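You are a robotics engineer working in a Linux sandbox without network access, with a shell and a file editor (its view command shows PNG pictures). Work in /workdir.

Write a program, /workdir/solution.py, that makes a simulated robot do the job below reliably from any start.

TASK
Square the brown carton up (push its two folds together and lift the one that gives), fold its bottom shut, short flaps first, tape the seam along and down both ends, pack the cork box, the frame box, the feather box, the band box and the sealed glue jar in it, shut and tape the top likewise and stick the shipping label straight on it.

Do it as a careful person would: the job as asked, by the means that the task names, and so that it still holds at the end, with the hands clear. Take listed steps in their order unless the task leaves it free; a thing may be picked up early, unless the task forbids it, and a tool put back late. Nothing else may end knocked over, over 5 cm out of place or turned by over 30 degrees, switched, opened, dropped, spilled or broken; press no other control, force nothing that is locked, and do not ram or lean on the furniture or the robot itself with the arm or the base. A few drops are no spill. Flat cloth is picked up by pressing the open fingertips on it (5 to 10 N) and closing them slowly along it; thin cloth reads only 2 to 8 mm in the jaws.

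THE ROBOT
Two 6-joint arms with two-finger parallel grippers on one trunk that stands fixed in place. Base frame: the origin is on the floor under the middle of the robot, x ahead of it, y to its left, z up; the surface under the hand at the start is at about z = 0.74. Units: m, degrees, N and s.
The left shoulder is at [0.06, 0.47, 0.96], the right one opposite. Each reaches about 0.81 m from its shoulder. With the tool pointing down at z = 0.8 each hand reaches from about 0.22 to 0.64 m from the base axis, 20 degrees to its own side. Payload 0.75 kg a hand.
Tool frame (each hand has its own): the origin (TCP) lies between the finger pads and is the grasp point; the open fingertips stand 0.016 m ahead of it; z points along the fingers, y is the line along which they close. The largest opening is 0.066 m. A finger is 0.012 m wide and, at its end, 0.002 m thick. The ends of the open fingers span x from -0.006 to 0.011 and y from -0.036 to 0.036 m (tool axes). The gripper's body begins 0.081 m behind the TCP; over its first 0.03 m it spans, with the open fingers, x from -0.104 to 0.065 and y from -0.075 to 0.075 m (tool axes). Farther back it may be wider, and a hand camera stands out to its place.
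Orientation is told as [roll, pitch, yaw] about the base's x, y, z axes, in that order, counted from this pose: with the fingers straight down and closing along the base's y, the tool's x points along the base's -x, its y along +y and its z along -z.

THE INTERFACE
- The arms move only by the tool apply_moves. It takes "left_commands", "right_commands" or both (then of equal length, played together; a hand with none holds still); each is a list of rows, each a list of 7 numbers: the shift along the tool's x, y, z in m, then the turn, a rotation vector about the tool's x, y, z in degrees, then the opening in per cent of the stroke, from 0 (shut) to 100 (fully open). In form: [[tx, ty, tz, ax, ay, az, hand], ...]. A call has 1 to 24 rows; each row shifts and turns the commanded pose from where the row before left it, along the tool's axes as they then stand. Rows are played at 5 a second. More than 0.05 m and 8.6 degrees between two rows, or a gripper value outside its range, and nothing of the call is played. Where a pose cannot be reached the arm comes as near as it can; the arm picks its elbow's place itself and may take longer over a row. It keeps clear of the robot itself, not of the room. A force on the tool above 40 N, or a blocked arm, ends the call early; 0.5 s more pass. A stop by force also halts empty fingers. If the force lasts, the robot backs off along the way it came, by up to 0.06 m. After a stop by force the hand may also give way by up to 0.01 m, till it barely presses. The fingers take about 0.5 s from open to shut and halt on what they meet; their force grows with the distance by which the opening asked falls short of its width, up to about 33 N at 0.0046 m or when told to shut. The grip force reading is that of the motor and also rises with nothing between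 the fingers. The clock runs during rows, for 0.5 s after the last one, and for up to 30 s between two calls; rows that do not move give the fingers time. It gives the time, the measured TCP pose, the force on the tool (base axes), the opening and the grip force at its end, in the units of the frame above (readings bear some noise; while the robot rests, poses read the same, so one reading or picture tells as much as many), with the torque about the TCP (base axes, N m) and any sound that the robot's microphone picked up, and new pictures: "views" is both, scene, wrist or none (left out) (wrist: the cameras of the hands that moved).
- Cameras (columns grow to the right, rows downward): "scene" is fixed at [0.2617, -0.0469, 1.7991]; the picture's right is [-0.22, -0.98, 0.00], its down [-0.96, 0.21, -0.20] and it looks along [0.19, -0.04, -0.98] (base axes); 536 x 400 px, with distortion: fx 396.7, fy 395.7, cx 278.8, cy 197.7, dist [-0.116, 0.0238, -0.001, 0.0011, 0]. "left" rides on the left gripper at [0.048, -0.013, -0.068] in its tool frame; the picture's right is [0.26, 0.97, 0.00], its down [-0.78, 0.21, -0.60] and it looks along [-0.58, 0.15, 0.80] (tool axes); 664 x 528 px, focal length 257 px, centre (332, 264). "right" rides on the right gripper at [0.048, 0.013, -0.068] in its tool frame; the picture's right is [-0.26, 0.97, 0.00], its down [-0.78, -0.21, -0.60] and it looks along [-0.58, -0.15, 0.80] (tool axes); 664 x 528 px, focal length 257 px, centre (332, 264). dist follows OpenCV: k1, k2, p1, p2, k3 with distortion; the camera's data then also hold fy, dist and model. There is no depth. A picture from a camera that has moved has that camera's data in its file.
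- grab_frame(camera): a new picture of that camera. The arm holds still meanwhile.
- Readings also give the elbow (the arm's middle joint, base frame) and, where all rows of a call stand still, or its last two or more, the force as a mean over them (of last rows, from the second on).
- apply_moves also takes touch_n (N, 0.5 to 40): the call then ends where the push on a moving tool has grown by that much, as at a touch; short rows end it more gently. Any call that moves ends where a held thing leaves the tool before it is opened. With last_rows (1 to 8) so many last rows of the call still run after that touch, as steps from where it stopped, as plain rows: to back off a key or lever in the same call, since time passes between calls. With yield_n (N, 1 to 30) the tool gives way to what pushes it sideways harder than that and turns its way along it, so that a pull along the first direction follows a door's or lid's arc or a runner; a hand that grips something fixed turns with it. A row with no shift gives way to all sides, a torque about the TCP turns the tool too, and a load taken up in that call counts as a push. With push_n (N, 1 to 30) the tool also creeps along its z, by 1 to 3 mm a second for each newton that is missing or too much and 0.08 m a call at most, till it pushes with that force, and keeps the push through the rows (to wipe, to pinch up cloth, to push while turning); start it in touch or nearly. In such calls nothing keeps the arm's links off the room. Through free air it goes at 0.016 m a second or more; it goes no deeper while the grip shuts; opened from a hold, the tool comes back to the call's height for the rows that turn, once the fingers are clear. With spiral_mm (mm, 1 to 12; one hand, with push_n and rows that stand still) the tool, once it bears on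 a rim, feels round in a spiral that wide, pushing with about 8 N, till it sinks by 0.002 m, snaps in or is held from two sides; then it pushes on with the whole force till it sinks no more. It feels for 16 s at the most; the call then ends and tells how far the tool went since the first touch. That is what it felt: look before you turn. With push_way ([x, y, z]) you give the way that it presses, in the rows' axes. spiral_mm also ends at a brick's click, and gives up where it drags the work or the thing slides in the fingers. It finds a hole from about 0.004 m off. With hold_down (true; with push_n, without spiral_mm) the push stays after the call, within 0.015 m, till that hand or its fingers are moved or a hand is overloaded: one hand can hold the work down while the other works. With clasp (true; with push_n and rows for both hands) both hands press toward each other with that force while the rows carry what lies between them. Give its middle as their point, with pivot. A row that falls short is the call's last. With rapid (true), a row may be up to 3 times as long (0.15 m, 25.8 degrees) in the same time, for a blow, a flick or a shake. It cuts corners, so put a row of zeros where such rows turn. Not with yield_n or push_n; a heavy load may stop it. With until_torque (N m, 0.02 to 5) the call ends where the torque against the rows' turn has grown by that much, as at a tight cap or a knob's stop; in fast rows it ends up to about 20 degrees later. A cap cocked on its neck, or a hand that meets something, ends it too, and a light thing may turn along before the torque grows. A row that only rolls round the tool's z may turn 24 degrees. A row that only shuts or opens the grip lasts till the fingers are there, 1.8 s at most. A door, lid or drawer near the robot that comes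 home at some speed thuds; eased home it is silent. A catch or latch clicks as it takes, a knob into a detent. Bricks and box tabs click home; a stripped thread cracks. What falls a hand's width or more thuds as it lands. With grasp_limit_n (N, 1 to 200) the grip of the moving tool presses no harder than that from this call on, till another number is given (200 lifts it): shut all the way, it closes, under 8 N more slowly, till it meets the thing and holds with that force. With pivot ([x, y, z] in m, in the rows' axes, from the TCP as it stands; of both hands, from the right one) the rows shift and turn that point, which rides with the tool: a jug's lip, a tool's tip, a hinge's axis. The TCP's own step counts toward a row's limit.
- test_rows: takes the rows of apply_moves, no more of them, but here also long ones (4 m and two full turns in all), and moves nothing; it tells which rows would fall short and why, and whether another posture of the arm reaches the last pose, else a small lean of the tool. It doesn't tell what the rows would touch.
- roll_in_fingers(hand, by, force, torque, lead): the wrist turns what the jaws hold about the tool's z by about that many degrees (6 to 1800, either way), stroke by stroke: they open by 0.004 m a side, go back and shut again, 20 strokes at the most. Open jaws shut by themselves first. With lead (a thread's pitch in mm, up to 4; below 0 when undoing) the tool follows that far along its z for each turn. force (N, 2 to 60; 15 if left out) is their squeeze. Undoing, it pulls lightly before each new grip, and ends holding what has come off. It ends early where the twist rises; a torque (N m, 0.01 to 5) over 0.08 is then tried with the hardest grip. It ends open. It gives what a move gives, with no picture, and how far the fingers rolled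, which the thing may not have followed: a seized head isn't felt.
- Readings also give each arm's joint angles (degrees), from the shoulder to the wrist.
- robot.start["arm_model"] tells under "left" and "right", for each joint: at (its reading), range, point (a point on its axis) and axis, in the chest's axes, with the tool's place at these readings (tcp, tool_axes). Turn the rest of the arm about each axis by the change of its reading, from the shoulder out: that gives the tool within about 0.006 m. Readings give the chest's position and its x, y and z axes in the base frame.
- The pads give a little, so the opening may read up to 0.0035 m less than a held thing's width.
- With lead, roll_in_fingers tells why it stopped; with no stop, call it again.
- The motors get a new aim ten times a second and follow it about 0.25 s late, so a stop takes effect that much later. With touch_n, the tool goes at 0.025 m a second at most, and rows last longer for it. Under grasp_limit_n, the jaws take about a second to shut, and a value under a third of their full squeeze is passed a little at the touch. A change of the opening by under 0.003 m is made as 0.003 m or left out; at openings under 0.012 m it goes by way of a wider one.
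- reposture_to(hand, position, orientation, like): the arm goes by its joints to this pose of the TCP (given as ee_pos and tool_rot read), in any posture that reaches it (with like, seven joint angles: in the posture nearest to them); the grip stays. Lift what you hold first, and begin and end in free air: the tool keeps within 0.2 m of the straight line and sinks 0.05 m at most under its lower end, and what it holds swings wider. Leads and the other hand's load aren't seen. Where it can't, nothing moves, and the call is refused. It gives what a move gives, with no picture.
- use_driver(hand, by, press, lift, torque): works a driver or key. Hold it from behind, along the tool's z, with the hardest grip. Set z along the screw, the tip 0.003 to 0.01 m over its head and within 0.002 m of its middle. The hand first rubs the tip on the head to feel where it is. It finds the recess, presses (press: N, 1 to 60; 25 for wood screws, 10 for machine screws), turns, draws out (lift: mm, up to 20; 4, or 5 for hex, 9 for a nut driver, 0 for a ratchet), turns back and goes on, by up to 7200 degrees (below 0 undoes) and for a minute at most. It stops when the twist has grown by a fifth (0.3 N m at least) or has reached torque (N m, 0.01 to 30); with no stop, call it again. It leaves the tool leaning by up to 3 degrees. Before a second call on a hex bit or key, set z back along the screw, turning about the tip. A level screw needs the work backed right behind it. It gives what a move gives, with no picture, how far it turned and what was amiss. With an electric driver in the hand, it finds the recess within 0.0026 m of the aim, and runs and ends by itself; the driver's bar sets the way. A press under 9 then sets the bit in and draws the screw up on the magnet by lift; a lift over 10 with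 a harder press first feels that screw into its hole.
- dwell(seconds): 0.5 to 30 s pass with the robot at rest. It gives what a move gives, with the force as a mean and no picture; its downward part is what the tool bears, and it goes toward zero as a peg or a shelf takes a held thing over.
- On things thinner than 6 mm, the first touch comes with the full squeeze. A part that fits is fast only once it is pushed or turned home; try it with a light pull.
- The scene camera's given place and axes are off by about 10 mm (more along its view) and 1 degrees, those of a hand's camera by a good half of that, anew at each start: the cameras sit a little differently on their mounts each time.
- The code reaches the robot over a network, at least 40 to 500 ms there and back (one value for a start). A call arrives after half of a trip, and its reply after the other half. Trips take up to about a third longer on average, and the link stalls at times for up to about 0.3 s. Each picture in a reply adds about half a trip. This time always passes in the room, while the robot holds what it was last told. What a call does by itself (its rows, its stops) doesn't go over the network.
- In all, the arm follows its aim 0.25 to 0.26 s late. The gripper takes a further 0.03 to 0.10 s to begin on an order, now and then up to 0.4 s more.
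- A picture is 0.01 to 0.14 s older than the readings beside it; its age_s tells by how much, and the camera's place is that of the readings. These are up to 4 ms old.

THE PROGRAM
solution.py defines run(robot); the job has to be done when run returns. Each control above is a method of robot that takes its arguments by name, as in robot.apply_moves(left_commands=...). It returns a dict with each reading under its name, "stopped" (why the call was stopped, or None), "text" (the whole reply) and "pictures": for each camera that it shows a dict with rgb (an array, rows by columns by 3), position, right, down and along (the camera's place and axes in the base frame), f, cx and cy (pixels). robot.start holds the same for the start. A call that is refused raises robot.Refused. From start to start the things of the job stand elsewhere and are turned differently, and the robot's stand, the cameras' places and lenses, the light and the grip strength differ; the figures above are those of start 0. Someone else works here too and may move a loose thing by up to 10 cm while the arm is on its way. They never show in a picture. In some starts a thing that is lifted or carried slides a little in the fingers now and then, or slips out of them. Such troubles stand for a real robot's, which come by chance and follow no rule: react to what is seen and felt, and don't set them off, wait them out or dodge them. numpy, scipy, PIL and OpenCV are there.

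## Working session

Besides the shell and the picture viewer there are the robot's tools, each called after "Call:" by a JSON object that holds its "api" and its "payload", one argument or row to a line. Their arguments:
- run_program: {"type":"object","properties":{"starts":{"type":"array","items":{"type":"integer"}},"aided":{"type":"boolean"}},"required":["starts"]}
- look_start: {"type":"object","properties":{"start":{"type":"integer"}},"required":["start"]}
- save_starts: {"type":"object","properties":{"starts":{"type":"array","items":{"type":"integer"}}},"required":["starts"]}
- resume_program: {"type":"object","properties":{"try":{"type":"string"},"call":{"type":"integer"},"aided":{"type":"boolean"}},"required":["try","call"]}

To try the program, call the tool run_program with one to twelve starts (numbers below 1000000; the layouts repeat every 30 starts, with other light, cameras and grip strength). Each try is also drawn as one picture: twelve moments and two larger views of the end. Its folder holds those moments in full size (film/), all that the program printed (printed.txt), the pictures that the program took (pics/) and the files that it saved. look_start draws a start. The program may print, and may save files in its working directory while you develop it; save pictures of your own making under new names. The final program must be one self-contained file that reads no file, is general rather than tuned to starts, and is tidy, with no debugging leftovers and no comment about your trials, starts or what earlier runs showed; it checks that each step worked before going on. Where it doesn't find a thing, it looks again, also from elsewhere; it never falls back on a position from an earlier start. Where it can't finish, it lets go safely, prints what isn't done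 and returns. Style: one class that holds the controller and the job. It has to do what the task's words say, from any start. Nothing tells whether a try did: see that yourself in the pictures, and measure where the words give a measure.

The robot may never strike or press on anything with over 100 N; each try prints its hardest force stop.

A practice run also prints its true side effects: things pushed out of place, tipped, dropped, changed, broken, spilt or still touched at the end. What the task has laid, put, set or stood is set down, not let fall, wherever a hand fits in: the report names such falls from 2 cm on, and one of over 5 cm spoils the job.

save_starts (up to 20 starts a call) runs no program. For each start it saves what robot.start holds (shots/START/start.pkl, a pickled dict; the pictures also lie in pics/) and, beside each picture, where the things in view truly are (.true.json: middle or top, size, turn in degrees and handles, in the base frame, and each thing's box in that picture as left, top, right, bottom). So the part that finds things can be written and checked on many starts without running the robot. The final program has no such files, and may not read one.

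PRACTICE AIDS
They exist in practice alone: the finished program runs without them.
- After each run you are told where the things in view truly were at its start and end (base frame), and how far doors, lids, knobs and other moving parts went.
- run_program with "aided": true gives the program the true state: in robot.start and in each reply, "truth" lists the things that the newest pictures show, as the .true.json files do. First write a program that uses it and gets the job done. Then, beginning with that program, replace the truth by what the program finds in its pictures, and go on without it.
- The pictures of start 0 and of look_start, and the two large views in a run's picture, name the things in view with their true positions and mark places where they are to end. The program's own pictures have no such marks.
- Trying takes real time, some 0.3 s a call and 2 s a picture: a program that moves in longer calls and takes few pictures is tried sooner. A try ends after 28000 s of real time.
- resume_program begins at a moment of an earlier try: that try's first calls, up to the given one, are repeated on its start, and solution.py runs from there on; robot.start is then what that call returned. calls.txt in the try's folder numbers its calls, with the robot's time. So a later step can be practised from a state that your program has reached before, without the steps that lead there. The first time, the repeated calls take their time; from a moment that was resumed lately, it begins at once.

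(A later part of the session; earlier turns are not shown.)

```bash
cd /workdir && cat src/74_shut.py
```

```text
    # ------------------------------------------------------------------ folding an end shut

    def on_flap(self, k, fold, radius, attitude, along=0.0, beside=0.0):
        """Fingertips on the outside of a flap; the attitude is in the carton's frame."""
        spot = apply(flap_frame(self.bends[0], k, fold), (along, -BOARD / 2, radius))
        return self.place[CARTON] @ tip_at(spot, attitude, beside)

    def fold_short_flap(self, hand, opening):
        """Folds a short flap in and pinches it to its wall, so that it springs back no higher than level.

        The other hand holds its long flap; pushing close to that one keeps the walls from racking.
        """
        def at(inward, height, lean, tilt, roll):
            spot = np.interp(inward, (0.027, 0.052), (0.065, 0.08 * sin(lean))), inward, height
            attitude = turn(X, max(tilt, 3 + 100 * min(height, 0.06))) @ turn(Y, 180 - lean) @ turn(Z, roll)
            return self.flap(k, 0) @ tip_at(spot, attitude, cos(roll) * STROKE / 2 * Y)

        def path(*hold):
            arc = [(0.06 * sin(fold), 0.06 * cos(fold)) for fold in range(-15, 61, 5)]
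            down = np.linspace((0.052, 0.03), (0.048, -0.03 + 0.03 * sin(hold[1])), 10)
            return [at(*place, *hold) for place in ((-0.018, 0.1), (-0.017, 0.085), (-0.016, 0.07), *arc, *down)]

        k, other = SHORT_FLAP[hand], OTHER[hand]
        self.park(hand)
        self.take_flap(other, self.flap_grasp(other, 0.06, self.place[CARTON], []), STANDING)
        before, self.bends[1 + k] = self.bends[1 + k], 120
        hold = self.best(hand, itertools.product((20, 12, 28), (0, 7, 14), (0, 180)), lambda *hold: path(*hold)[::4],
                         lambda lean, tilt, roll: 0.3 * tilt, opening=STROKE)
        self.bends[1 + k] = before
        self.move(hand, path(*hold)[0], STROKE)
        self.see(CARTON, ('scene', hand), STANDING)
        *way, deep = path(*hold)
        self.play({hand: way[:13]})
        self.trace('short')
        self.play({hand: [*way[13:], deep]})
        for gap in np.linspace(STROKE, opening, 4)[1:]:
            self.opening[hand] = gap
            self.go(hand, deep @ shift(cos(hold[2]) * (gap / 2 - 0.018) * Y), 0.003)
        self.wait(5)
        self.trace('pinch')
        self.opening[hand] = 0.05
        self.play({hand: [*line(self.goal(hand), deep, 0.008), *way[:-10:-1], at(0.052, 0.05, *hold),
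                          at(0.052, 0.08, *hold)]})
        self.bends[1 + k] = 90
        self.leave_flap(other)
        views = self.look('scene', *HANDS)
        self.find(CARTON, views, STANDING)
        self.see_fold(k, views)

    def see_fold(self, k, views):
        """Finds how far a flap is folded: where its rim lies on the sharpest contrast."""
        half = (WIDTH if k % 2 else LENGTH) / 2 - 0.002
        rim = np.vstack([np.linspace((-half, -BOARD / 2, FLAP), (half, -BOARD / 2, FLAP), 40),
                         *(np.linspace((x, -BOARD / 2, 0.025), (x, -BOARD / 2, FLAP), 14) for x in (-half, half))])
        outward = 0.002 * np.repeat([Z, -X, X], [40, 14, 14], axis=0)
        screens = np.delete(self.place[CARTON] @ self.body(CARTON), 3 * k + 1, 0)
        folds = np.arange(116) if k % 2 else np.arange(-45, 76)
        scores = np.zeros(len(folds))
        for view in views:
            card = tinted(view, 'card')
            for i, fold in enumerate(folds):
                points = apply(self.flap(k, fold), [rim - outward, rim + outward])
                pixels = project(view, points)
                inside, outside = sample(view['rgb'], pixels).astype(float)
                contrast = np.minimum(norm(inside - outside) / 40, 1) * sample(card, pixels)[0]
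                scores[i] += (contrast - 0.2)[in_sight(view, points[0], screens)].sum()
        scores = np.convolve(scores, np.hanning(9) / 4, 'same')
        self.bends[1 + k] = folds[scores.argmax()] if scores.max() > 30 else 0
        self.trace('fold %d score %d k%d' % (self.bends[1 + k], scores.max(), k))

    def view_ends(self):
        """Views of the standing carton from above and from both its ends."""
        for hand, side in SIDE.items():
            self.aim_camera(hand, apply(self.place[CARTON], (side * END, 0, 0.03)), WORK_YAW - 90 - 90 * side, 40)
        return self.look('scene', *HANDS)

    def see_long_flaps(self):
        views = self.view_ends()
        for _ in range(2):
            self.find(CARTON, views, STANDING)
            for k in LONG_FLAP.values():
                self.see_fold(k, views)

    def clear_long_flaps(self):
        """Bends long flaps that lean inward out of the way again."""
        if self.bends[[1, 3]].max() > -2:
            pose = self.place[CARTON]
            grasps = {}
            for hand in (RIGHT, LEFT):
                grasps[hand] = self.flap_grasp(hand, 0.07, pose, [(90, 0), (90, -25), (90, -50)])
                self.take_flap(hand, grasps[hand], STANDING)
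            self.spread_flaps(pose, grasps, -50)
            self.set_down(pose, grasps[RIGHT])

    def fold_short_flaps(self):
        """Folds the short flaps till they stay level: any higher, they wedge under the long ones."""
        self.see(CARTON, ('scene', RIGHT), STANDING)
        for opening, hand in itertools.product((0.02, 0.017, 0.014), HANDS):
            if self.bends[1 + SHORT_FLAP[hand]] < 85:
                self.shift_carton()
                self.clear_long_flaps()
                self.fold_short_flap(hand, opening)
        if self.bends[[2, 4]].min() < 80:
            raise RuntimeError('the short flaps do not stay down')

    def fold_long_flaps(self):
        """Each hand folds a long flap while the other one steadies the carton; the left one then holds both down."""
        def left(fold, radius, along, side, outer=0):
            attitude = pointing(180, 57, 90 - 90 * side)
            return self.on_flap(0, fold, radius, attitude, along, outer * side * STROKE / 2 * Y)

        def right(side, slope):
            return [self.on_flap(2, fold, np.interp(fold, (30, 90), (0.062, 0.052)), pointing(-90, slope, 90 * side),
                                 0, side * STROKE / 2 * Y) for fold in np.linspace(near, 90, 24)]

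        for _ in range(4):
            self.shift_carton()
            far, near = self.bends[1], self.bends[3] - 20
            side, = self.best(LEFT, zip((1, -1)),
                              lambda side: [left(far, 0.1, 0.035, side), left(90, 0.044, 0.055, side, 1)],
                              skip=(CARTON, RIGHT))
            hold = self.best(RIGHT, itertools.product((1, -1), (52, 56, 60, 64)), right,
                             lambda side, slope: 0.3 * slope, skip=(CARTON, LEFT), enough=8)
            self.move(RIGHT, right(*hold)[0], STROKE)
            self.move(LEFT, left(far, 0.1, 0.035, side), 0.045)
            if self.see(CARTON, spread=STANDING) < 0.01:
                break
        self.go(LEFT, left(self.bends[1], 0.05, 0.01, side), 0.015)
        self.go(LEFT, left(0, 0.03, 0.005, side), 0.006)
        self.grip(LEFT, 0)
        self.bends[[2, 4]] = 79  # If the long flap jams, the short ones have to go lower.
        self.play({RIGHT: right(*hold)})
        self.press(RIGHT, -10 * Z - 3 * self.place[CARTON][:3, 1])
        self.trace('near')
        if self.lag(RIGHT)[2] > 0.01:
            raise RuntimeError('the near long flap does not go down')
        self.grip(LEFT, 0.026)
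        self.go(LEFT, left(0, 0.05, 0.055, side), 0.015)
        self.opening[LEFT] = STROKE
        self.go(LEFT, left(-5, 0.062, 0.055, side, 1), 0.01)
        self.play({LEFT: [left(fold, np.interp(fold, (40, 90), (0.062, 0.044)), 0.055, side, 1)
                          for fold in np.linspace(-5, 90, 22)]})
        self.press(LEFT, -18 * Z)
        self.press(RIGHT, 0 * Z)
        self.go_by(RIGHT, 0.05 * (Z + self.place[CARTON][:3, 1]))
        ajar, self.bends[1:5] = self.bends.copy(), 90
        if self.lag(LEFT)[2] > 0.008 or self.see(CARTON) > 0.025:
            self.bends = ajar
            raise RuntimeError('the far long flap does not go down')

    # ------------------------------------------------------------------ taping

    def gun_twist(self, pose, grasp):
        """The least turn of the lying gun about its handle with which the right wrist can hold it."""
        def twisted(angle):
            return shift(grasp[:3, 3]) @ turn(Z, angle) @ shift(-grasp[:3, 3])

        return twisted(*self.best(RIGHT, zip(range(-12, 13, 3)),
                                  lambda angle: [raised(pose @ twisted(angle) @ grasp, up) for up in (0, 0.035, 0.07)],
                                  lambda angle: 0.6 * abs(angle), opening=STROKE, skip=[GUN], enough=8))

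    def take_gun(self):
        """Takes the gun up with its nose on the table at first: held level, its weight twists it in the fingers."""
        def rise(swing, drag):
            poses = [lying @ shift(NOSE - drag * part * X) @ turn(Z, swing * part) @ turn(Y, 40 * part)
                     @ shift(-NOSE) @ GUN_GRASP for part in np.linspace(0, 1, 14)]
            return poses + line(poses[-1], raised(poses[-1], 0.05), count=5)

        for _ in range(5):
            if self.pick(RIGHT, GUN, self.gun_twist(self.place[GUN], GUN_GRASP) @ GUN_GRASP, 0.022, 200):
                break
        else:
            raise RuntimeError('the tape gun cannot be picked up')
        if self.gun_rest is None:
            self.gun_rest = self.place[GUN]
        self.held[RIGHT] = GUN, np.linalg.inv(GUN_GRASP)
        lying = self.goal(RIGHT) @ np.linalg.inv(GUN_GRASP)
        way = self.best(RIGHT, itertools.product((0, 12, -12, 24, -24), (0.04, 0.1)), lambda *way: rise(*way)[3:],
                        lambda swing, drag: 0.1 * abs(swing) + 30 * drag, skip=[TABLE])
        self.play({RIGHT: rise(*way)})

    def put_gun_back(self):
        self.put(RIGHT, self.gun_rest @ self.gun_twist(self.gun_rest, np.linalg.inv(self.held[RIGHT][1])))
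        self.gun_rest = None

    def roller_at(self, along, height, lean):
        """The tool pose that has the roller over the seam, at a height above the shut end."""
        gun = shift((along, 0, FACE + height)) @ turn(Y, 90 + lean) @ turn(X, -90)
        return self.holding_at(RIGHT, self.place[CARTON] @ gun)

    def hold_top(self, along, across, azimuths, opening=0.0, slopes=(45, 55)):
        """The left hand bears on the shut carton, pointing the first of some ways if it can."""
        def pose(azimuth, slope):
            return self.place[CARTON] @ tip_at((along, across, FACE), pointing(azimuth, slope))

        target = pose(*self.best(LEFT, itertools.product(azimuths, slopes), lambda *hold: [pose(*hold)],
                                 lambda azimuth, slope: 0.2 * (abs(azimuth - azimuths[0]) + slope), opening=opening))
        self.move(LEFT, raised(target, 0.025 + opening / 2), opening)
        self.go(LEFT, target, 0.005)
        self.press(LEFT, -20 * Z)

    def press_tape(self, force):
        """Presses the roller on, harder till the tape is heard to take; tells whether it was."""
        self.sounds = []
        for gain in (1, 1.25, 1.5):
            if 'rip' not in self.sounds:
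                self.press(RIGHT, gain * force, 10)
        return 'rip' in self.sounds

    def lay_tape(self):
        """Rolls one strip up the far end wall, along the seam and down the near end wall, and cuts it."""
        wall = END + ROLLER
        for lean in (-5, 10, -15):
            self.move(RIGHT, self.roller_at(-wall - 0.025, 0.03, lean))
            self.check_grip(RIGHT, 'scene', RIGHT)
            if norm(apply(self.held[RIGHT][1], GUN_GRASP[:3, 3])) > 0.015:
                raise RuntimeError('the tape gun has slid in the fingers')
            self.see(CARTON)
            along, across = self.place[CARTON][:3, :2].T
            self.touch(RIGHT, self.roller_at(-wall, -0.044, -15), along)
            self.trace('wall', GUN)
            if self.press_tape(12 * along):
                break
            self.go(RIGHT, self.roller_at(-wall - 0.025, -0.044, -15), 0.005, force=0 * Z)
        else:
            raise RuntimeError('the tape does not take on the end wall')
        self.go(RIGHT, self.roller_at(-wall, -0.002, -15), 0.003)
        self.go(RIGHT, self.roller_at(-wall, 0.004, -15), 0.0015, force=0 * Z)
        for place in ((-wall, 0.025, 0), (-0.097, 0.022, 6), (-0.097, ROLLER, 6)):
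            self.go(RIGHT, self.roller_at(*place), 0.004)
        self.press_tape(-16 * Z)
        self.go(RIGHT, self.roller_at(-0.04, ROLLER, 6), 0.005)
        self.trace('top', GUN)
        self.press(LEFT, 0 * Z)
        self.go_by(LEFT, 0.03 * (Z + along))
        self.go_by(LEFT, -0.2 * across)
        self.go(RIGHT, self.roller_at(0.08, ROLLER, 10), 0.006)
        self.hold_top(0, -0.066, (125, 140, 110))
        self.trace('edge')
        self.go(RIGHT, self.roller_at(0.101, ROLLER, 10), 0.003, force=-9 * Z)
        self.press(RIGHT, 0 * Z)
        self.play({RIGHT: [self.roller_at(*place) for place in
                           np.linspace((0.101, ROLLER + 0.002, 10), (wall + 0.012, ROLLER + 0.005, 61), 15)]})
        for height in (-0.016, -0.024):  # Any higher, the roller catches on the wall's edge.
            self.go(RIGHT, self.roller_at(wall + 0.008, height + 0.001, 61), 0.004, force=0 * Z)
            self.trim(RIGHT)
            self.go(RIGHT, self.roller_at(wall, height, 61), 0.003)
            self.press_tape(-10 * along)
            self.trace('near', GUN)
            self.go(RIGHT, self.roller_at(wall, -0.049, 61), 0.003)
            if self.lag(RIGHT)[2] < 0.01:
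                break
        for lean in range(37, 15, -5):
            if self.sounds[-1:] != ['snap']:
                self.go(RIGHT, self.roller_at(wall, -0.049, lean), swing=3)
        self.go(RIGHT, shift(0.03 * along) @ self.goal(RIGHT), 0.015, force=0 * Z)
        self.go_by(RIGHT, 0.08 * Z)

    def taped_share(self, views, start, end):
        """The share of a stretch of the seam, carried on down the end walls, that is redder than the card beside it."""
        along, across = np.meshgrid(np.arange(start, end, 0.002), np.outer((0.007, 0.012, 0.034, 0.039), (1, -1)))
        spots = np.stack([np.clip(along, -END, END), across, FACE - np.maximum(np.abs(along) - END, 0)], -1)
        outward = self.place[CARTON][:3, :3] @ (Z if start * end < 0 else np.sign(end) * X)
        points, votes = apply(self.place[CARTON], spots), [False]
        for view in views:
            seen = in_sight(view, points.reshape(-1, 3), self.obstacles([CARTON])).reshape(along.shape)
            seen &= unit(view['pose'][:3, 3] - points) @ outward > 0.35
            hue = sample(hsv(view), project(view, points))[..., 0]
            votes += list(cv2.blur(hue[4:] - hue[:4], (3, 1)).mean(0)[seen.all(0)] > 2)
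        return np.mean(votes)

    def inspect_tape(self):
        """Checks that the flaps stay shut and that the tape runs along the seam and down both ends."""
        views = self.view_ends()
        if not self.find(CARTON, views, STANDING):
            raise RuntimeError('the flaps do not stay shut')
        stretches = ((-END - 0.034, -END - 0.008), (-END, END), (END + 0.008, END + 0.034))
        shares = [self.taped_share(views, *stretch) for stretch in stretches]
        self.trace('tape %s %s' % (np.round(shares, 2), self.bends.round()))
        self.bends[1:5] = 90
        if min(shares) < 0.6:
            raise RuntimeError('the tape does not run all the way')

    def seal(self):
        """Folds the long flaps down and tapes the seam."""
        if self.bends[[1, 3]].max() < 40 and self.bends[[2, 4]].min() < 80:
            self.fold_short_flaps()
        if self.bends[[1, 3]].min() < 40:
            self.fold_long_flaps()
        else:
            self.bends[1:5] = 90
            self.hold_top(0.055, 0, (180, 165, 150), STROKE)
        self.take_gun()
        self.lay_tape()
        self.stand_back(LEFT)
        self.put_gun_back()
        self.inspect_tape()
```

```bash
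cd /workdir && cat src/00_head.py src/10_geom.py src/20_shapes.py
```

```text
"""Squares a flat carton up, tapes its bottom, packs it, tapes its top and labels it.

Lengths are in metres, angles in degrees, forces in newtons; poses are 4 x 4 matrices in the base frame.
"""
import functools
import itertools
import re

import cv2
import numpy as np
from scipy import sparse
from scipy.sparse.csgraph import connected_components
from scipy.spatial.transform import Rotation

LEFT, RIGHT = HANDS = ('left', 'right')
SIDE, OTHER = {LEFT: 1, RIGHT: -1}, {LEFT: RIGHT, RIGHT: LEFT}
X, Y, Z = np.eye(3)

# The arms.
UPPER_ARM, FOREARM, HAND, ELBOW_OFFSET = 0.30585, 0.3, 0.1997, 11.228
LIMITS = np.array([[-175, -104, 2, -175, -105, -175], [175, 70, 178, 175, 126, 175]])
STIFFNESS = np.array([3.3, 4.6, 6.0, 1.1, 3.0, 0.35])  # N m per degree
STROKE = 0.066
FINGER_SPHERES = 20
FINGERTIP = np.array([0.004, 0.0, 0.016])


def vec(*values):
    return np.array(values, float)


def norm(v, **options):
    return np.linalg.norm(v, axis=-1, **options)


def unit(v):
    return v / np.maximum(norm(v, keepdims=True), 1e-12)


def sin(angle):
    return np.sin(np.radians(angle))


def cos(angle):
    return np.cos(np.radians(angle))


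def atan(y, x):
    return np.degrees(np.arctan2(y, x))


def wrap(angle, period=360):
    return (angle + period / 2) % period - period / 2


def heading(angle):
    return vec(cos(angle), sin(angle), 0)


def turn(axis, angle):
    """Pose (or stack of poses) turned about a unit axis."""
    cross = np.zeros((4, 4))
    cross[:3, :3] = [[0, -axis[2], axis[1]], [axis[2], 0, -axis[0]], [-axis[1], axis[0], 0]]
    angle = np.asarray(angle, float)[..., None, None]
    return np.eye(4) + sin(angle) * cross + (1 - cos(angle)) * (cross @ cross)


def shift(offset):
    pose = np.eye(4)
    pose[:3, 3] = offset
    return pose


def motion(step):
    """Pose from a shift and a rotation vector."""
    pose = shift(step[:3])
    pose[:3, :3] = Rotation.from_rotvec(step[3:6], degrees=True).as_matrix()
    return pose


def between(start, end):
    """Shift and rotation vector that lead from one pose to another, in the first one's axes."""
    change = np.linalg.solve(start, end)
    return np.r_[change[:3, 3], Rotation.from_matrix(change[:3, :3]).as_rotvec(degrees=True)]


def apply(pose, points):
    return np.asarray(points) @ pose[:3, :3].T + pose[:3, 3]


def axes(z, y, origin=(0, 0, 0)):
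    """Pose with the given z axis and its y axis as near to the given one as it can be."""
    z = unit(z)
    y = unit(y - z * (y @ z))
    pose = shift(origin)
    pose[:3, :3] = np.column_stack([np.cross(y, z), y, z])
    return pose


def bearing(way):
    return atan(way[1], way[0])


def pointing(azimuth, slope, roll=0.0):
    """A tool that points that way and that far down; without roll its fingers close level."""
    return turn(Z, azimuth) @ turn(Y, 90 + slope) @ turn(Z, roll)


def tip_at(point, attitude, beside=0.0):
    """Tool pose that puts the fingertips' middle, or a place `beside` it in the tool's axes, at a point."""
    return shift(point) @ attitude @ shift(-FINGERTIP - beside)


def raised(pose, height):
    return shift(height * Z) @ pose


def line(start, end, pace=0.03, swing=7.0, count=None):
    """Evenly spaced poses after `start`, up to `end`."""
    step = between(start, end)
    count = count or max(1, int(np.ceil(max(norm(step[:3]) / pace, norm(step[3:]) / swing))))
    return [start @ motion(step * k / count) for k in range(1, count + 1)]


def eased(start, path):
    """The path with its last step drawn out, so that the hand comes to rest gently."""
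    before = path[-2] if len(path) > 1 else start
    step = between(before, path[-1])
    if norm(step[:3]) < 0.008 and norm(step[3:]) < 2:
        return list(path)
    return [*path[:-1], before @ motion(0.6 * step), before @ motion(0.9 * step), path[-1]]


def shoulder(hand):
    return vec(0.06, 0.47 * SIDE[hand], 0.96)


def forward(hand, q):
    """Tool pose, elbow and wrist at joint angles (or a stack of them)."""
    q1, q2, q3, q4, q5, q6 = np.moveaxis(q, -1, 0)
    sense = -SIDE[hand]
    waist = turn(Z, sense * q1)
    elbow = shoulder(hand) + (waist @ turn(Y, q2 + ELBOW_OFFSET))[..., :3, 2] * UPPER_ARM
    forearm = waist @ turn(Y, q2 + q3 - 90)
    wrist = elbow + forearm[..., :3, 0] * FOREARM
    tool = forearm @ turn(X, sense * q4) @ turn(Y, q5) @ turn(X, sense * q6) @ turn(Y, 90)
    tool[..., :3, 3] = wrist + tool[..., :3, 2] * HAND
    return tool, elbow, wrist


def inverse(hand, tool, bend):
    """Joint angles for tool poses, with the wrist bent down (1) or up (-1); NaN where out of reach."""
    sense = -SIDE[hand]
    arm = tool[..., :3, 3] - tool[..., :3, 2] * HAND - shoulder(hand)
    span = norm(arm)
    span = np.where((span < UPPER_ARM + FOREARM) & (span > 0.05), span, np.nan)
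    waist = atan(arm[..., 1], arm[..., 0])
    rise = np.degrees(np.arccos((UPPER_ARM ** 2 + span ** 2 - FOREARM ** 2) / (2 * UPPER_ARM * span)))
    inner = np.degrees(np.arccos((UPPER_ARM ** 2 + FOREARM ** 2 - span ** 2) / (2 * UPPER_ARM * FOREARM)))
    q2 = atan(norm(arm[..., :2]), arm[..., 2]) - rise - ELBOW_OFFSET
    q3 = 180 - inner + ELBOW_OFFSET
    m = turn(Y, 90 - q2 - q3) @ turn(Z, -waist) @ tool @ turn(Y, -90)
    q4 = atan(bend * m[..., 1, 0], -bend * m[..., 2, 0])
    q5 = bend * np.degrees(np.arccos(np.clip(m[..., 0, 0], -1, 1)))
    q6 = atan(bend * m[..., 0, 1], bend * m[..., 0, 2])
    return np.stack([sense * waist, q2, q3, sense * q4, q5, sense * q6], -1)


def slack(hand, q):
    """How far the joints sag past their aims under the arm's weight, and how far their friction holds them back."""
    tool, _, wrist = forward(hand, q)
    stretch = norm(((wrist + tool[:3, 3]) / 2 - shoulder(hand))[:2]) - 0.4
    return vec(0, 1.16 + 3.25 * stretch, 0.33, 0, 0.5 * stretch, 0), vec(0.15, 1 + 1.8 * stretch, 0.45, 0.22, 0.3, 0.2)


def jacobian(hand, q):
    """Shift (m) and turn (rad) of the tool for each radian of each joint."""
    tool, nudged = forward(hand, q)[0], forward(hand, q + 0.01 * np.eye(6))[0]
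    spin = nudged[:, :3, :3] @ tool[:3, :3].T
    return np.c_[nudged[:, :3, 3] - tool[:3, 3], spin[:, 2, 1], spin[:, 0, 2], spin[:, 1, 0]].T / np.radians(0.01)


def block(centre, size):
    """A box, as the matrix that maps the cube from -1 to 1 onto it."""
    return shift(centre) @ np.diag([*np.divide(size, 2), 1])


def drum(centre, radius, height, count=8):
    """An upright cylinder made of boxes."""
    slab = block((0, 0, 0), (2 * radius, 2 * radius * np.tan(np.pi / 2 / count), height))
    return shift(centre) @ turn(Z, np.arange(count) * 180 / count) @ slab


def edge_points(boxes, spacing):
    """Points along the edges of boxes: for each its box, its place in the cube and its edge's axis."""
    index, places, along = [], [], []
    for k, axis in itertools.product(range(len(boxes)), range(3)):
        count = int(np.ceil(2 * norm(boxes[k, :3, axis]) / spacing))
        grid = np.meshgrid((2 * np.arange(count) + 1) / count - 1, (-1, 1), (-1, 1))
        places.append(np.roll(np.reshape(grid, (3, -1)).T, axis, 1))
        index += [k] * 4 * count
        along += [axis] * 4 * count
    return np.array(index), np.c_[np.vstack(places), np.ones(len(index))], np.array(along)


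def on_boxes(boxes, index, places):
    return np.einsum('nij,nj->ni', boxes[index, :3], places)


def wireframe(boxes, spacing=0.025):
    """Evenly thinned points on the edges of boxes."""
    points = on_boxes(boxes, *edge_points(boxes, spacing / 3)[:2])
    points = points[np.argsort(-norm(points - points.mean(0)))]
    return points[np.unique(np.round(points / spacing), axis=0, return_index=True)[1]]


def distance(points, boxes):
    """Signed distance of each point from each box."""
    half = np.linalg.norm(boxes[:, :3, :3], axis=1)
    ways = boxes[:, :3, :3] / half[:, None]
    local = np.tensordot(points, ways, (-1, 1)) - np.einsum('ki,kij->kj', boxes[:, :3, 3], ways)
    beyond = np.abs(local) - half
    return norm(np.maximum(beyond, 0)) + np.minimum(beyond.max(-1), 0)


def cast(origin, rays, boxes):
    """How far each ray runs, in its own lengths, till it meets one of the boxes."""
    back = np.linalg.inv(boxes)
    start = back[:, :3, :3] @ origin + back[:, :3, 3]
    way = np.tensordot(rays, back[:, :3, :3], (-1, 2)) + 1e-12
    enter, leave = ((-np.sign(way) - start) / way).max(-1), ((np.sign(way) - start) / way).min(-1)
    return np.where((enter < leave) & (enter > 0), enter, np.inf).min(-1)


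def hand_spheres(opening):
    """Spheres (x, y, z, radius) that fill the fingers, their rail, the cameras and the wrist."""
    finger = [(0.004, 0.004, 0.0, 0.009), (-0.009, 0.007, -0.001, 0.011), (-0.024, 0.01, -0.003, 0.015),
              (-0.044, 0.013, -0.008, 0.02), (-0.064, 0.013, -0.006, 0.01)]
    spheres = [(x, side * (opening / 2 + r), z, r) for z, r, *xs in finger for x in xs for side in (1, -1)]
    spheres += [(x, y, -0.092, 0.016) for y in np.linspace(-0.06, 0.06, 7) for x in (-0.01, 0.01)]
    spheres += [(0.05, 0, -0.082, 0.02), (-0.05, 0, -0.13, 0.018)]
    spheres += [(x, y, z, 0.02) for x, z in ((-0.1, -0.115), (-0.08, -0.128), (-0.105, -0.135))
                for y in (-0.008, 0.008)]
    return np.array(spheres + [(-0.008, 0, z, 0.036) for z in (-0.125, -0.16, -0.2)])


def arm_spheres(hand, q, carried):
    """Centres and radii of spheres round an arm and what it carries, for a stack of postures."""
    tool, elbow, wrist = forward(hand, q)
    centres = carried[:, :3] @ np.swapaxes(tool[:, :3, :3], 1, 2) + tool[:, None, :3, 3]
    links = [np.linspace(wrist, elbow, 8, axis=1), np.linspace(elbow, shoulder(hand), 6, axis=1)]
    return np.concatenate([centres, *links], 1), np.r_[carried[:, 3], np.full(14, 0.04)]


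# What the arms stand on; the robot keeps them off it by their readings, not by their true places.
STAND = block((0, 0, 0.796), (0.36, 1.2, 0.062))[None]

# Colours as ranges of hue, saturation and value, once the picture is balanced on the table's green.
TABLE_GREEN = vec(0.3825, 0.5, 0.435)
COLOURS = {
    'table': ((115, 175), (0.13, 0.34), (0.12, 9)),
    'card': ((25, 52), (0.27, 1), (0.1, 9)),
    'tape': ((22, 41), (0.54, 1), (0.1, 9)),
    'red': ((-15, 15), (0.35, 1), (0.1, 9)),
    'yellow': ((42, 62), (0.42, 1), (0.1, 9)),
    'green': ((120, 160), (0.35, 1), (0.08, 9)),
    'blue': ((200, 230), (0.36, 1), (0.1, 9)),
    'white': ((-180, 360), (-1, 0.12), (0.36, 9)),
}

# The things of the job, each in its own frame.
TABLE, CARTON, GUN, LABEL, FEEDER = 'table', 'carton', 'tape gun', 'shipping label', 'label feeder'
CORKS, FRAMES, FEATHERS, BANDS, JAR = 'cork box', 'frame box', 'feather box', 'band box', 'glue jar'
GOODS = {CORKS: ('blue', vec(0.084, 0.055, 0.027)), FRAMES: ('green', vec(0.095, 0.042, 0.04)),
         FEATHERS: ('yellow', vec(0.09, 0.05, 0.03)), BANDS: ('red', vec(0.06, 0.045, 0.029)),
         JAR: ('white', vec(0.044, 0.044, 0.038))}
SHAPES = {name: {colour: block((0, 0, 0), size)[None]} for name, (colour, size) in GOODS.items()}
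SHAPES[JAR] = {'white': drum((0, 0, 0), 0.022, 0.038)}
SHAPES[LABEL] = {'white': block((0, 0, 0), (0.114, 0.076, 0.0004))[None]}
SHAPES[FEEDER] = {None: block((0.027, 0, -0.0385), (0.118, 0.12, 0.074))[None]}
# The gun's origin is the middle of its roller; x runs from the handle to the roller, y toward the roll.
SHAPES[GUN] = {
    'tape': drum((-0.107, 0.0595, 0), 0.0537, 0.049, 14),
    'red': np.array([block((-0.2305, 0.0315, 0), (0.129, 0.022, 0.028)),
                     block((-0.2305, 0.0315, 0), (0.129, 0.019, 0.031)),
                     *drum((-0.107, 0.0595, 0.024), 0.0367, 0.002, 10)]),
    None: np.array([block((-0.03, 0.01, 0), (0.085, 0.045, 0.05))]),
}
RESTING = {GUN: 0.029, LABEL: 0.075, CARTON: 0.006, **{name: size[2] / 2 for name, (_, size) in GOODS.items()}}
ROLLER, NOSE = 0.0125, vec(0.015, 0, -0.029)
GUN_GRASP = shift((-0.186, 0.0315, -0.009)) @ pointing(0, 50, 180)
GUN_SLIPS = (0, -0.015 * Z, 0.015 * X, -0.03 * Z, 0.03 * X, 0.02 * (X - Z), 0.05 * X)

# The carton's x runs along its length and its z toward the end that is being worked on.
LENGTH, WIDTH, BOARD, FLAP = 0.21, 0.15, 0.0035, 0.0755
LONG_HINGE, SHORT_HINGE = 0.0505, 0.047
END, FACE = LENGTH / 2 + BOARD, LONG_HINGE + BOARD / 2
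# The flaps that each hand works on.
LONG_FLAP, SHORT_FLAP = {LEFT: 0, RIGHT: 2}, {LEFT: 1, RIGHT: 3}

# Where both arms reach all sides of the carton.
WORK_SPOT, WORK_YAW = vec(0.39, -0.13), 143
# Where the right hand reaches into it both ways round, and each thing's place in it: x, y, layer and yaw.
PACKING_SPOT, PACKING_YAW = vec(0.38, -0.19), 100
SLOTS = {CORKS: (-0.032, -0.027, 0, 90), FEATHERS: (0.03, -0.025, 0, 90), BANDS: (-0.033, 0.046, 0, 0),
         JAR: (0.024, 0.047, 0, 0), FRAMES: (0, -0.022, 0.029, 90)}
# Azimuth, slope and roll with which the left hand fits between the table and the opening carton.
PIN_HOLDS = ((-15, 42, 70), (-25, 39, 60), (-20, 40, 50), (-30, 36, 50))
# The space over the flat carton, in its own frame, with what its opening takes beside it.
SHEET = block((-0.008, 0, 0), (0.385, 0.4, 0.262))


def wall_frame(skew, k):
    """The middle of a wall, with x along it and y inward; `skew` is the angle between the walls."""
    middle = (1 if k in (1, 2) else -1) * (LENGTH * X if k % 2 else WIDTH * heading(skew)) / 2
    return shift(middle) @ turn(Z, 180 * (k // 2) + skew * (k % 2)) @ shift(-BOARD / 2 * Y)


def flap_frame(skew, k, fold, end=1):
    """The middle of a flap's hinge, turned inward with the flap."""
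    return wall_frame(skew, k) @ shift(end * (SHORT_HINGE if k % 2 else LONG_HINGE) * Z) @ turn(X, -end * fold)


def carton_panels(bends):
    """Walls and flaps; `bends` holds the angle between the walls, then the four upper and four lower folds."""
    panels = []
    for k, (span, hinge) in enumerate([(LENGTH, LONG_HINGE), (WIDTH, SHORT_HINGE)] * 2):
        panels.append(wall_frame(bends[0], k) @ block((0, 0, 0), (span, BOARD, 2 * hinge)))
        for end, fold in ((1, bends[1 + k]), (-1, bends[5 + k])):
            panels.append(flap_frame(bends[0], k, fold, end) @ block(end * FLAP / 2 * Z, (span - 0.004, BOARD, FLAP)))
    return np.array(panels)


def edge_grasp(along, lean, roll, depth=0.03, tilt=0.0):
    """The tool on a flap's free edge, in the flap's frame; it leans along the flap and tilts outward from it."""
    return tip_at((along, 0, FLAP - depth), turn(X, tilt) @ turn(Y, 180 + lean) @ turn(Z, roll))


def before_edge(grasp):
    """Where the tool waits before it takes a flap."""
    tip = apply(grasp, FINGERTIP)
    return shift((tip[0], 0, FLAP + 0.016)) @ turn(X, 57 * grasp[1, 2]) @ shift(-tip) @ grasp


def label_grasp(swing, side):
    """The tool on the label's free end, swung round in the plane of the pads."""
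    return tip_at((-0.045, 0, 0), pointing(0, 25, 90 * side) @ turn(Y, swing * side))


def drooping_label():
    """The label as it hangs from the fingers."""
    strips, end = [], shift(-0.045 * X) @ turn(Y, 25) @ shift(-0.012 * X)
    for bend in (0, 12, 6, 2):
        end = end @ turn(Y, bend) @ shift(0.0285 * X)
        strips.append(end @ block(-0.014 * X, (0.029, 0.076, 0.0004)))
    return np.array(strips)


# The ways of the label's held end, off the feeder and on to the carton.
PEELING = ((0, 0, 0.006), (-0.02, 0, 0.012), (-0.04, 0, 0.03), (-0.06, 0, 0.11))
LAYING = ((0.023, 0, 0.1), (0.023, 0, 0.064), (0.012, 0, 0.045), (0.004, 0, 0.025), (0.001, 0, 0.012))

CELL = 0.005
GRID = np.stack(np.meshgrid(np.arange(0.15, 0.85, CELL), np.arange(-0.8, 0.55, CELL), 0, indexing='ij'), -1)[:, :, 0]
CORNERS = np.array(list(itertools.product((-1, 1), repeat=3)))
# How far a thing may be from where it is thought to be: shift, turn, then the carton's bends.
ON_TABLE = (0.03, 0.03, 0, 0, 0, 15)
LYING = (0.03, 0.03, 0.01, 0, 0, 15, 15, *[3] * 8)
STANDING = (0.03, 0.03, 0.001, 0, 0, 10, 3, *[8] * 4)
INSIDE = (0.01, 0.01, 0.003, 3, 5, 10)
HANGING = (0.02, 0.02, 0.01, 4, 4, 8, 15, *[3] * 8)


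def first(items):
    return items[0]
```

```bash
cd /workdir && cat src/40_motion.py
```

```text
class CartonPacker:
    """Drives both arms, keeps track of the things on the table and does the job."""

    def __init__(self, robot):
        self.robot = robot
        self.reply = robot.start
        self.random = np.random.default_rng(0)
        # What the calibration finds.
        self.offset = {hand: np.zeros(6) for hand in HANDS}
        self.base = {hand: np.eye(4) for hand in HANDS}
        self.mount = {camera: np.eye(4) for camera in (*HANDS, 'scene')}
        self.gains = {camera: np.ones(3) / 255 for camera in self.mount}
        # What each arm has been told; for one that is adrift, the pose that its rows count from is only guessed.
        self.sent, self.adrift = {}, set()
        self.guess_commands()
        self.aim = {hand: self.joints(hand) for hand in HANDS}
        self.drift, self.strain, self.bias = ({hand: np.zeros(6) for hand in HANDS} for _ in range(3))
        self.force = {hand: np.zeros(3) for hand in HANDS}
        self.opening = {hand: STROKE for hand in HANDS}
        self.sounds = []
        # The room.
        self.table = 0.74
        self.edges = vec(0.2, 0.3)
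        self.fixtures = [*STAND]
        self.unknown = [block((0.6, 0, 0.8), (0.8, 2, 0.12)), block((0.85, 0, 0.9), (0.34, 2, 0.3))]
        self.place = {}
        self.held = {}
        self.bends = np.r_[2.0, np.zeros(8)]
        self.size = {name: size for name, (_, size) in GOODS.items()}
        self.packed = []
        self.gun_rest = None

    # ------------------------------------------------------------------ readings

    def read_pose(self, hand):
        pose = shift(self.reply[hand + '_ee_pos'])
        pose[:3, :3] = Rotation.from_euler('xyz', self.reply[hand + '_tool_rot'], degrees=True).as_matrix()
        return pose @ turn(Y, 180)

    def joints(self, hand):
        """True joint angles; the pose reading is finer than the joint readings wherever the two agree."""
        coarse = np.delete(np.array(self.reply[hand + '_joint angles'], float), 2)
        fine = inverse(hand, self.read_pose(hand), 1 if coarse[4] > 0 else -1)
        return (fine if np.abs(fine - coarse).max() < 1 else coarse) + self.offset[hand]

    def tool(self, hand):
        """Where the tool truly is."""
        return self.base[hand] @ forward(hand, self.joints(hand))[0]

    def goal(self, hand):
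        """Where the tool is meant to be."""
        return self.base[hand] @ forward(hand, self.aim[hand])[0]

    def lag(self, hand):
        return (self.tool(hand) - self.goal(hand))[:3, 3]

    def posture(self, hand, poses, bend=None):
        return inverse(hand, np.linalg.inv(self.base[hand]) @ poses, bend or np.sign(self.aim[hand][4]))

    def leeway(self, hand, q):
        """How far postures are from the joints' ends and from a straight elbow or wrist, roughly in degrees."""
        read = q - self.offset[hand]
        ends, bent = np.minimum(read - LIMITS[0], LIMITS[1] - read).min(-1), np.minimum(np.abs(q), np.abs(read))
        return np.nan_to_num(np.min([ends, 0.7 * (bent[..., 2] - 21), 1.5 * bent[..., 4] - 7], 0), nan=-99)

    def gap(self, hand):
        return self.reply[hand + '_grip_width']

    # ------------------------------------------------------------------ moving

    def command(self, hand, q, force):
        """The pose to send for the joints to rest at q with a force, despite their give and their friction."""
        sag, friction = slack(hand, q)
        name, grip = self.held.get(hand, (None, None))
        lever = forward(hand, q)[0][:3, :3] @ (grip[:3, 3] if name == GUN else FINGERTIP)
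        wrench = np.r_[force, np.cross(lever, force)]
        if name == GUN:
            wrench += 3 * np.r_[Z, np.cross(0.36 * lever, Z)]
            friction[1] += 0.1
        strain = jacobian(hand, q).T @ wrench / STIFFNESS + self.bias[hand]
        travel = q - self.aim[hand] + strain - self.strain[hand]
        self.aim[hand], self.strain[hand] = q, strain
        self.drift[hand] = np.clip(self.drift[hand] + travel / 0.15, -1, 1)
        return forward(hand, q - self.offset[hand] + friction * self.drift[hand] - sag + strain)[0]

    def guess_commands(self):
        """At the start and after a stop, the robot counts its rows from poses that keep the arms where they are."""
        for hand in HANDS:
            q = self.joints(hand) - self.offset[hand]
            self.sent[hand] = forward(hand, q - slack(hand, q)[0])[0]
        self.adrift = set(HANDS)

    def play(self, paths, forces=None, **options):
        """Leads hands through poses, five a second, with `forces` as their last push or one for each pose."""
        count = max(map(len, paths.values()))
        postures = {hand: self.posture(hand, np.array([*path] + [path[-1]] * (count - len(path))))
                    for hand, path in paths.items()}
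        for hand, q in postures.items():
            jump = np.abs(np.diff([self.aim[hand], *q], axis=0)).max()
            low, high = LIMITS + self.offset[hand]
            if not (((q > low - 3) & (q < high + 3)).all() and jump < 90):
                raise RuntimeError(f'the {hand} arm cannot reach')
        pushes = {hand: (forces or {}).get(hand, self.force[hand]) for hand in paths}
        pushes = {hand: push if push.ndim > 1 else np.linspace(self.force[hand], push, count + 1)[1:]
                  for hand, push in pushes.items()}
        rows = [{hand: self.sent[hand] for hand in paths}]
        for k in range(count):
            swing = max(np.abs(postures[hand][k] - self.aim[hand]).max() for hand in paths)
            last, poses = rows[-1], {hand: self.command(hand, postures[hand][k], pushes[hand][k]) for hand in paths}
            parts = max(int(swing / 13) + 1, *(len(line(last[hand], poses[hand], 0.045, 8)) for hand in paths))
            rows += [dict(zip(paths, row)) for row in zip(*(line(last[h], poses[h], count=parts) for h in paths))]
        self.force.update({hand: push[-1] for hand, push in pushes.items()})
        self.send(rows[1:], **options)

    def send(self, rows, **options):
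        """Sends poses as relative rows, in as many calls as it takes."""
        while rows:
            commands = {hand + '_commands': [] for hand in rows[0]}
            for row in rows[:24]:
                for hand, pose in row.items():
                    step = [*between(self.sent[hand], pose), 100 * min(self.opening[hand] / STROKE, 1)]
                    commands[hand + '_commands'].append([float(value) for value in step])
                    self.sent[hand] = pose
            self.reply = self.robot.apply_moves(**commands, **options)
            self.sounds += re.findall(r'\b(?:rip|snap)\b', self.reply['text'])
            stopped, last = self.reply['stopped'], re.search(r'row (\d+)', self.reply['text'])
            played = min(int(last[1]) if last else 24, len(rows))
            if stopped:
                self.guess_commands()
                if 'held thing' not in stopped or any(map(self.has_lost, HANDS)):
                    self.forget_aims()
                    raise RuntimeError(f'a move ended early ({stopped})')
                # A flap that slides off the fingers is reported as a thing let go: carry on from there.
                onward = [line(self.sent[hand], pose, count=4) for hand, pose in rows[played - 1].items()]
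                rows[played:played] = [dict(zip(rows[0], poses)) for poses in zip(*onward)]
            elif 'out of reach' in self.reply['text']:
                self.sent.update(rows[played - 1])
                self.adrift.update(rows[0])
                self.forget_aims()
                raise RuntimeError('a pose is out of reach')
            rows = rows[played if stopped else 24:]

    def forget_aims(self):
        """Takes the arms as they stand."""
        for hand in HANDS:
            self.aim[hand], self.force[hand] = self.joints(hand), np.zeros(3)
            self.drift[hand], self.strain[hand], self.bias[hand] = np.zeros((3, 6))

    def clamped(self, hand):
        """Whether a hand that is told to shut has something between its fingers."""
        return self.opening[hand] == 0 and self.gap(hand) > 0.0006

    def has_lost(self, hand):
        name = self.held.get(hand, (None,))[0]
        return name is not None and self.gap(hand) < {LABEL: -1, CARTON: 0.0006}.get(name, 0.012)

    def go(self, hand, target, pace=0.03, swing=7.0, force=None):
        start = self.goal(hand)
        self.play({hand: eased(start, line(start, target, pace, swing))}, None if force is None else {hand: force})

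    def go_by(self, hand, offset, pace=0.03):
        self.go(hand, shift(offset) @ self.goal(hand), pace)

    def go_both(self, targets, pace=0.02, swing=6.0, forces=None):
        count = max(len(line(self.goal(hand), pose, pace, swing)) for hand, pose in targets.items())
        self.play({hand: line(self.goal(hand), pose, count=count) for hand, pose in targets.items()}, forces)

    def press(self, hand, force, rows=5):
        self.play({hand: [self.goal(hand)] * rows}, {hand: force})

    def grip(self, hand, opening, **options):
        self.opening[hand] = opening
        self.play({hand: [self.goal(hand)] * 3}, **options)

    def trim(self, *hands):
        """Makes up for what free arms stand off their aims."""
        for hand in hands:
            self.bias[hand] = np.clip(self.bias[hand] + self.aim[hand] - self.joints(hand), -2.5, 2.5)
        self.play({hand: [self.goal(hand)] * 2 for hand in hands})

    def wait(self, seconds):
        self.reply = self.robot.dwell(seconds=seconds)

    # ------------------------------------------------------------------ keeping clear

    def pose_of(self, name):
        for hand, (held, grip) in self.held.items():
            if held == name:
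                return self.tool(hand) @ grip
        return self.place[name]

    def holds(self, name):
        return any(held == name for held, _ in self.held.values())

    def parts(self, name, bends=None):
        """A thing's boxes by their colour, in its own frame."""
        if name == CARTON:
            return {'card': carton_panels(self.bends if bends is None else bends)}
        return {'white': drooping_label()} if name == LABEL and self.holds(LABEL) else SHAPES[name]

    def body(self, name):
        return np.concatenate(list(self.parts(name).values()))

    def obstacles(self, skip=()):
        """The boxes of all that stands in the room, the carton's last."""
        names = sorted((name for name in self.place if name not in (*skip, *self.packed)), key=CARTON.__eq__)
        return np.concatenate([self.fixtures + self.unknown, *(self.pose_of(name) @ self.body(name) for name in names)])

    def carried(self, hand, opening=None):
        """Spheres round a hand and what it holds, in the tool's frame."""
        spheres = hand_spheres(self.opening[hand] if opening is None else opening)
        if hand in self.held:
            name, grip = self.held[hand]
            points = wireframe(grip @ self.body(name))
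            spheres = np.vstack([spheres, np.c_[points, np.full(len(points), 0.002)]])
        return spheres

    def gauge(self, hand, opening=None, skip=(), working=False):
        """A function that gives, for postures, the room to each obstacle, the table, the other arm and the shoulder.

        The fingers of a working hand may touch the table and the carton.
        """
        other = OTHER[hand]
        skip = [*skip, *(name for name, _ in self.held.values())]
        boxes, carried = self.obstacles(skip), self.carried(hand, opening)
        touchable = slice(len(self.obstacles([*skip, CARTON])), -2)
        (others,), other_radii = arm_spheres(other, self.aim[other][None], self.carried(other))

        def room(q):
            centres, radii = arm_spheres(hand, q, carried)
            squares = (centres ** 2).sum(-1)[..., None] + (others ** 2).sum(-1) - 2 * centres @ others.T
            apart = (np.sqrt(np.abs(squares)) - other_radii).min(-1) + (1 if other in skip else -0.008)
            above = centres[..., 2] - self.table + (TABLE in skip)
            own = norm((centres - shoulder(hand))[..., :2]) - 0.11 + (np.arange(len(radii)) >= len(carried))
            own = np.minimum(own, distance(arm_spheres(hand, q - self.offset[hand], carried)[0], STAND)[..., 0])
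            gaps = np.dstack([distance(centres, boxes), above, apart, own]) - radii[:, None]
            gaps[:, :FINGER_SPHERES, touchable] += working
            return gaps.min(1)
        return room

    def margins(self, hand, poses, skip):
        """The margin (degrees or millimetres) with which an open hand can come down on each of many poses."""
        q = self.posture(hand, np.array([raised(poses, height) for height in np.linspace(0, 0.07, 4)]), 1)
        margins, room = np.minimum(self.leeway(hand, q).min(0), 20), self.gauge(hand, STROKE, skip, working=True)
        for k in zip(*np.nonzero(margins > 0)):
            margins[k] = min(margins[k], 1000 * room(q[(slice(None), *k)]).min())
        return margins

    def choose(self, hand, paths, costs=0.0, opening=None, skip=(), bend=1, enough=14):
        """Index and margin (degrees or millimetres) of the path that is easiest to reach and keeps clearest."""
        q = self.posture(hand, np.array(paths), bend)
        jumps = np.abs(np.diff(q, axis=1, prepend=q[:, :1])).max((1, 2))
        margins = np.where(jumps > 150, -99, np.minimum(self.leeway(hand, q).min(1), enough))
        room, checked = self.gauge(hand, opening, skip, working=True), margins <= -99
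        while True:
            k = np.argmax(np.minimum(margins, 10 * margins - 45) - costs)
            if checked[k]:
                return k, margins[k]
            margins[k], checked[k] = min(margins[k], 1000 * room(q[k]).min()), True

    def best(self, hand, options, path, cost=None, **settings):
        """The option, a tuple of arguments for `path` and `cost`, whose path suits a hand best."""
        options = list(options)
        costs = np.array([cost(*option) if cost else 0 for option in options])
        k, margin = self.choose(hand, [path(*option) for option in options], costs, **settings)
        if margin < -4:
            raise RuntimeError(f'the {hand} hand has no room to work')
        return options[k]

    def route(self, hand, end):
        """Postures through which the arm gets to `end` with room to spare."""
        start, room = self.aim[hand], self.gauge(hand)
        ends = np.array([start, end])
        tight, tools = room(ends), forward(hand, ends)[0][:, :3, 3]

        def free(a, b):
            q = np.linspace(a, b, int(np.abs((b - a) * (1, 1, 1, 0.4, 0.5, 0.4)).max() / 2) + 2)
            away = norm(forward(hand, q)[0][:, None, :3, 3] - tools)
            need = np.minimum((tight - 0.003 + 0.12 * np.maximum(away[..., None] - 0.03, 0)).min(1), 0.03)
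            return all((room(q[k::4]) > need[k::4]).all() for k in range(min(4, len(q))))

        if free(start, end):
            return [end]
        trees = [[[start]], [[end]]]
        for k in range(500):
            spread = vec(12, 10, 12, 15, 15, 20) * (0.5 + k / 100)
            via = start + (end - start) * self.random.choice([0, 0.5, 1]) + self.random.normal(size=6) * spread
            via[1] -= spread[1]
            if self.leeway(hand, via) < 4 or via[4] * start[4] < 0 or room(via[None]).min() < min(0.02, tight.min()):
                continue
            links = [next((branch + [via] for branch in tree[:1] + tree[:0:-1][:3] if free(branch[-1], via)), None)
                     for tree in trees]
            if all(links):
                return links[0][1:] + links[1][-2::-1]
            for tree, link in zip(trees, links):
                if link:
                    tree.append(link)
        raise RuntimeError(f'the {hand} arm finds no free way')

    def reposture(self, hand, q):
        """Sends an arm to a posture by its joints; its rows then count from there."""
        pose = self.command(hand, q, 0 * Z)
        angles = Rotation.from_matrix((pose @ turn(Y, 180))[:3, :3]).as_euler('xyz', degrees=True)
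        self.reply = self.robot.reposture_to(hand=hand, position=pose[:3, 3].tolist(), orientation=angles.tolist(),
                                             like=np.insert(q, 2, 0).tolist())
        self.sent[hand] = pose
        self.adrift.discard(hand)

    def travel(self, hand, end):
        """Takes an arm through free air to a posture."""
        self.bias[hand] = np.zeros(6)
        if end[4] * self.aim[hand][4] < 0:
            aloft = vec(10, -20, 95, 0, -25 * np.sign(end[4]), 0)
            self.travel(hand, aloft)
            self.reposture(hand, aloft * (1, 1, 1, 1, -1, 1))
        path, start = [], self.aim[hand]
        pace = 0.025 if hand in self.held else 0.038
        for stop in self.route(hand, end):
            poses = forward(hand, np.linspace(start, stop, 11))[0]
            steps = np.array([between(a, b) for a, b in zip(poses, poses[1:])]) * 10
            count = max(norm(steps[:, :3]).max() / pace, norm(steps[:, 3:]).max() / 7, np.abs(stop - start).max() / 12)
            poses = self.base[hand] @ forward(hand, np.linspace(start, stop, int(count) + 2))[0]
            path, start = path + eased(poses[0], poses[1:]), stop
        self.play({hand: path})
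        if hand in self.adrift:
            self.reposture(hand, end)

    def move(self, hand, target, opening=None, bend=1):
        """Takes a tool through free air to a pose."""
        end = self.posture(hand, target, bend)
        if self.leeway(hand, end) < -3:
            raise RuntimeError(f'the {hand} arm cannot reach')
        if opening is not None:
            self.opening[hand] = opening
        self.travel(hand, end)

    def park(self, *hands):
        for hand in hands:
            rest = shift((0.3, 0.6 * SIDE[hand], 1.05)) @ pointing(0, 90)
            if norm(between(self.goal(hand), rest)) > 0.01:
                self.move(hand, rest)

    def withdraw(self, hand):
        """Draws a hand away from whatever it is close to, along the clearest way."""
        if self.force[hand].any():
            self.press(hand, 0 * Z)
        room = self.gauge(hand)
        for _ in range(4):
            if room(self.aim[hand][None]).min() > 0.015:
                return
            tool, options = self.goal(hand), []
            slants = [unit(heading(azimuth) + rise * Z) for azimuth in range(0, 360, 30) for rise in (0.1, 1)]
            for way in (Z, -tool[:3, 2], *slants):
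                path = line(tool, shift(0.05 * way) @ tool, 0.008)
                q = self.posture(hand, np.array(path))
                if self.leeway(hand, q).min() > min(self.leeway(hand, self.aim[hand]), 3) - 1:
                    options.append((np.minimum(room(q).min(1), 0.02).mean() + 0.006 * way[2], path))
            if options:
                self.play({hand: max(options, key=first)[1]})

    def stand_back(self, *hands):
        for hand in hands:
            self.withdraw(hand)
        self.park(*hands)
```

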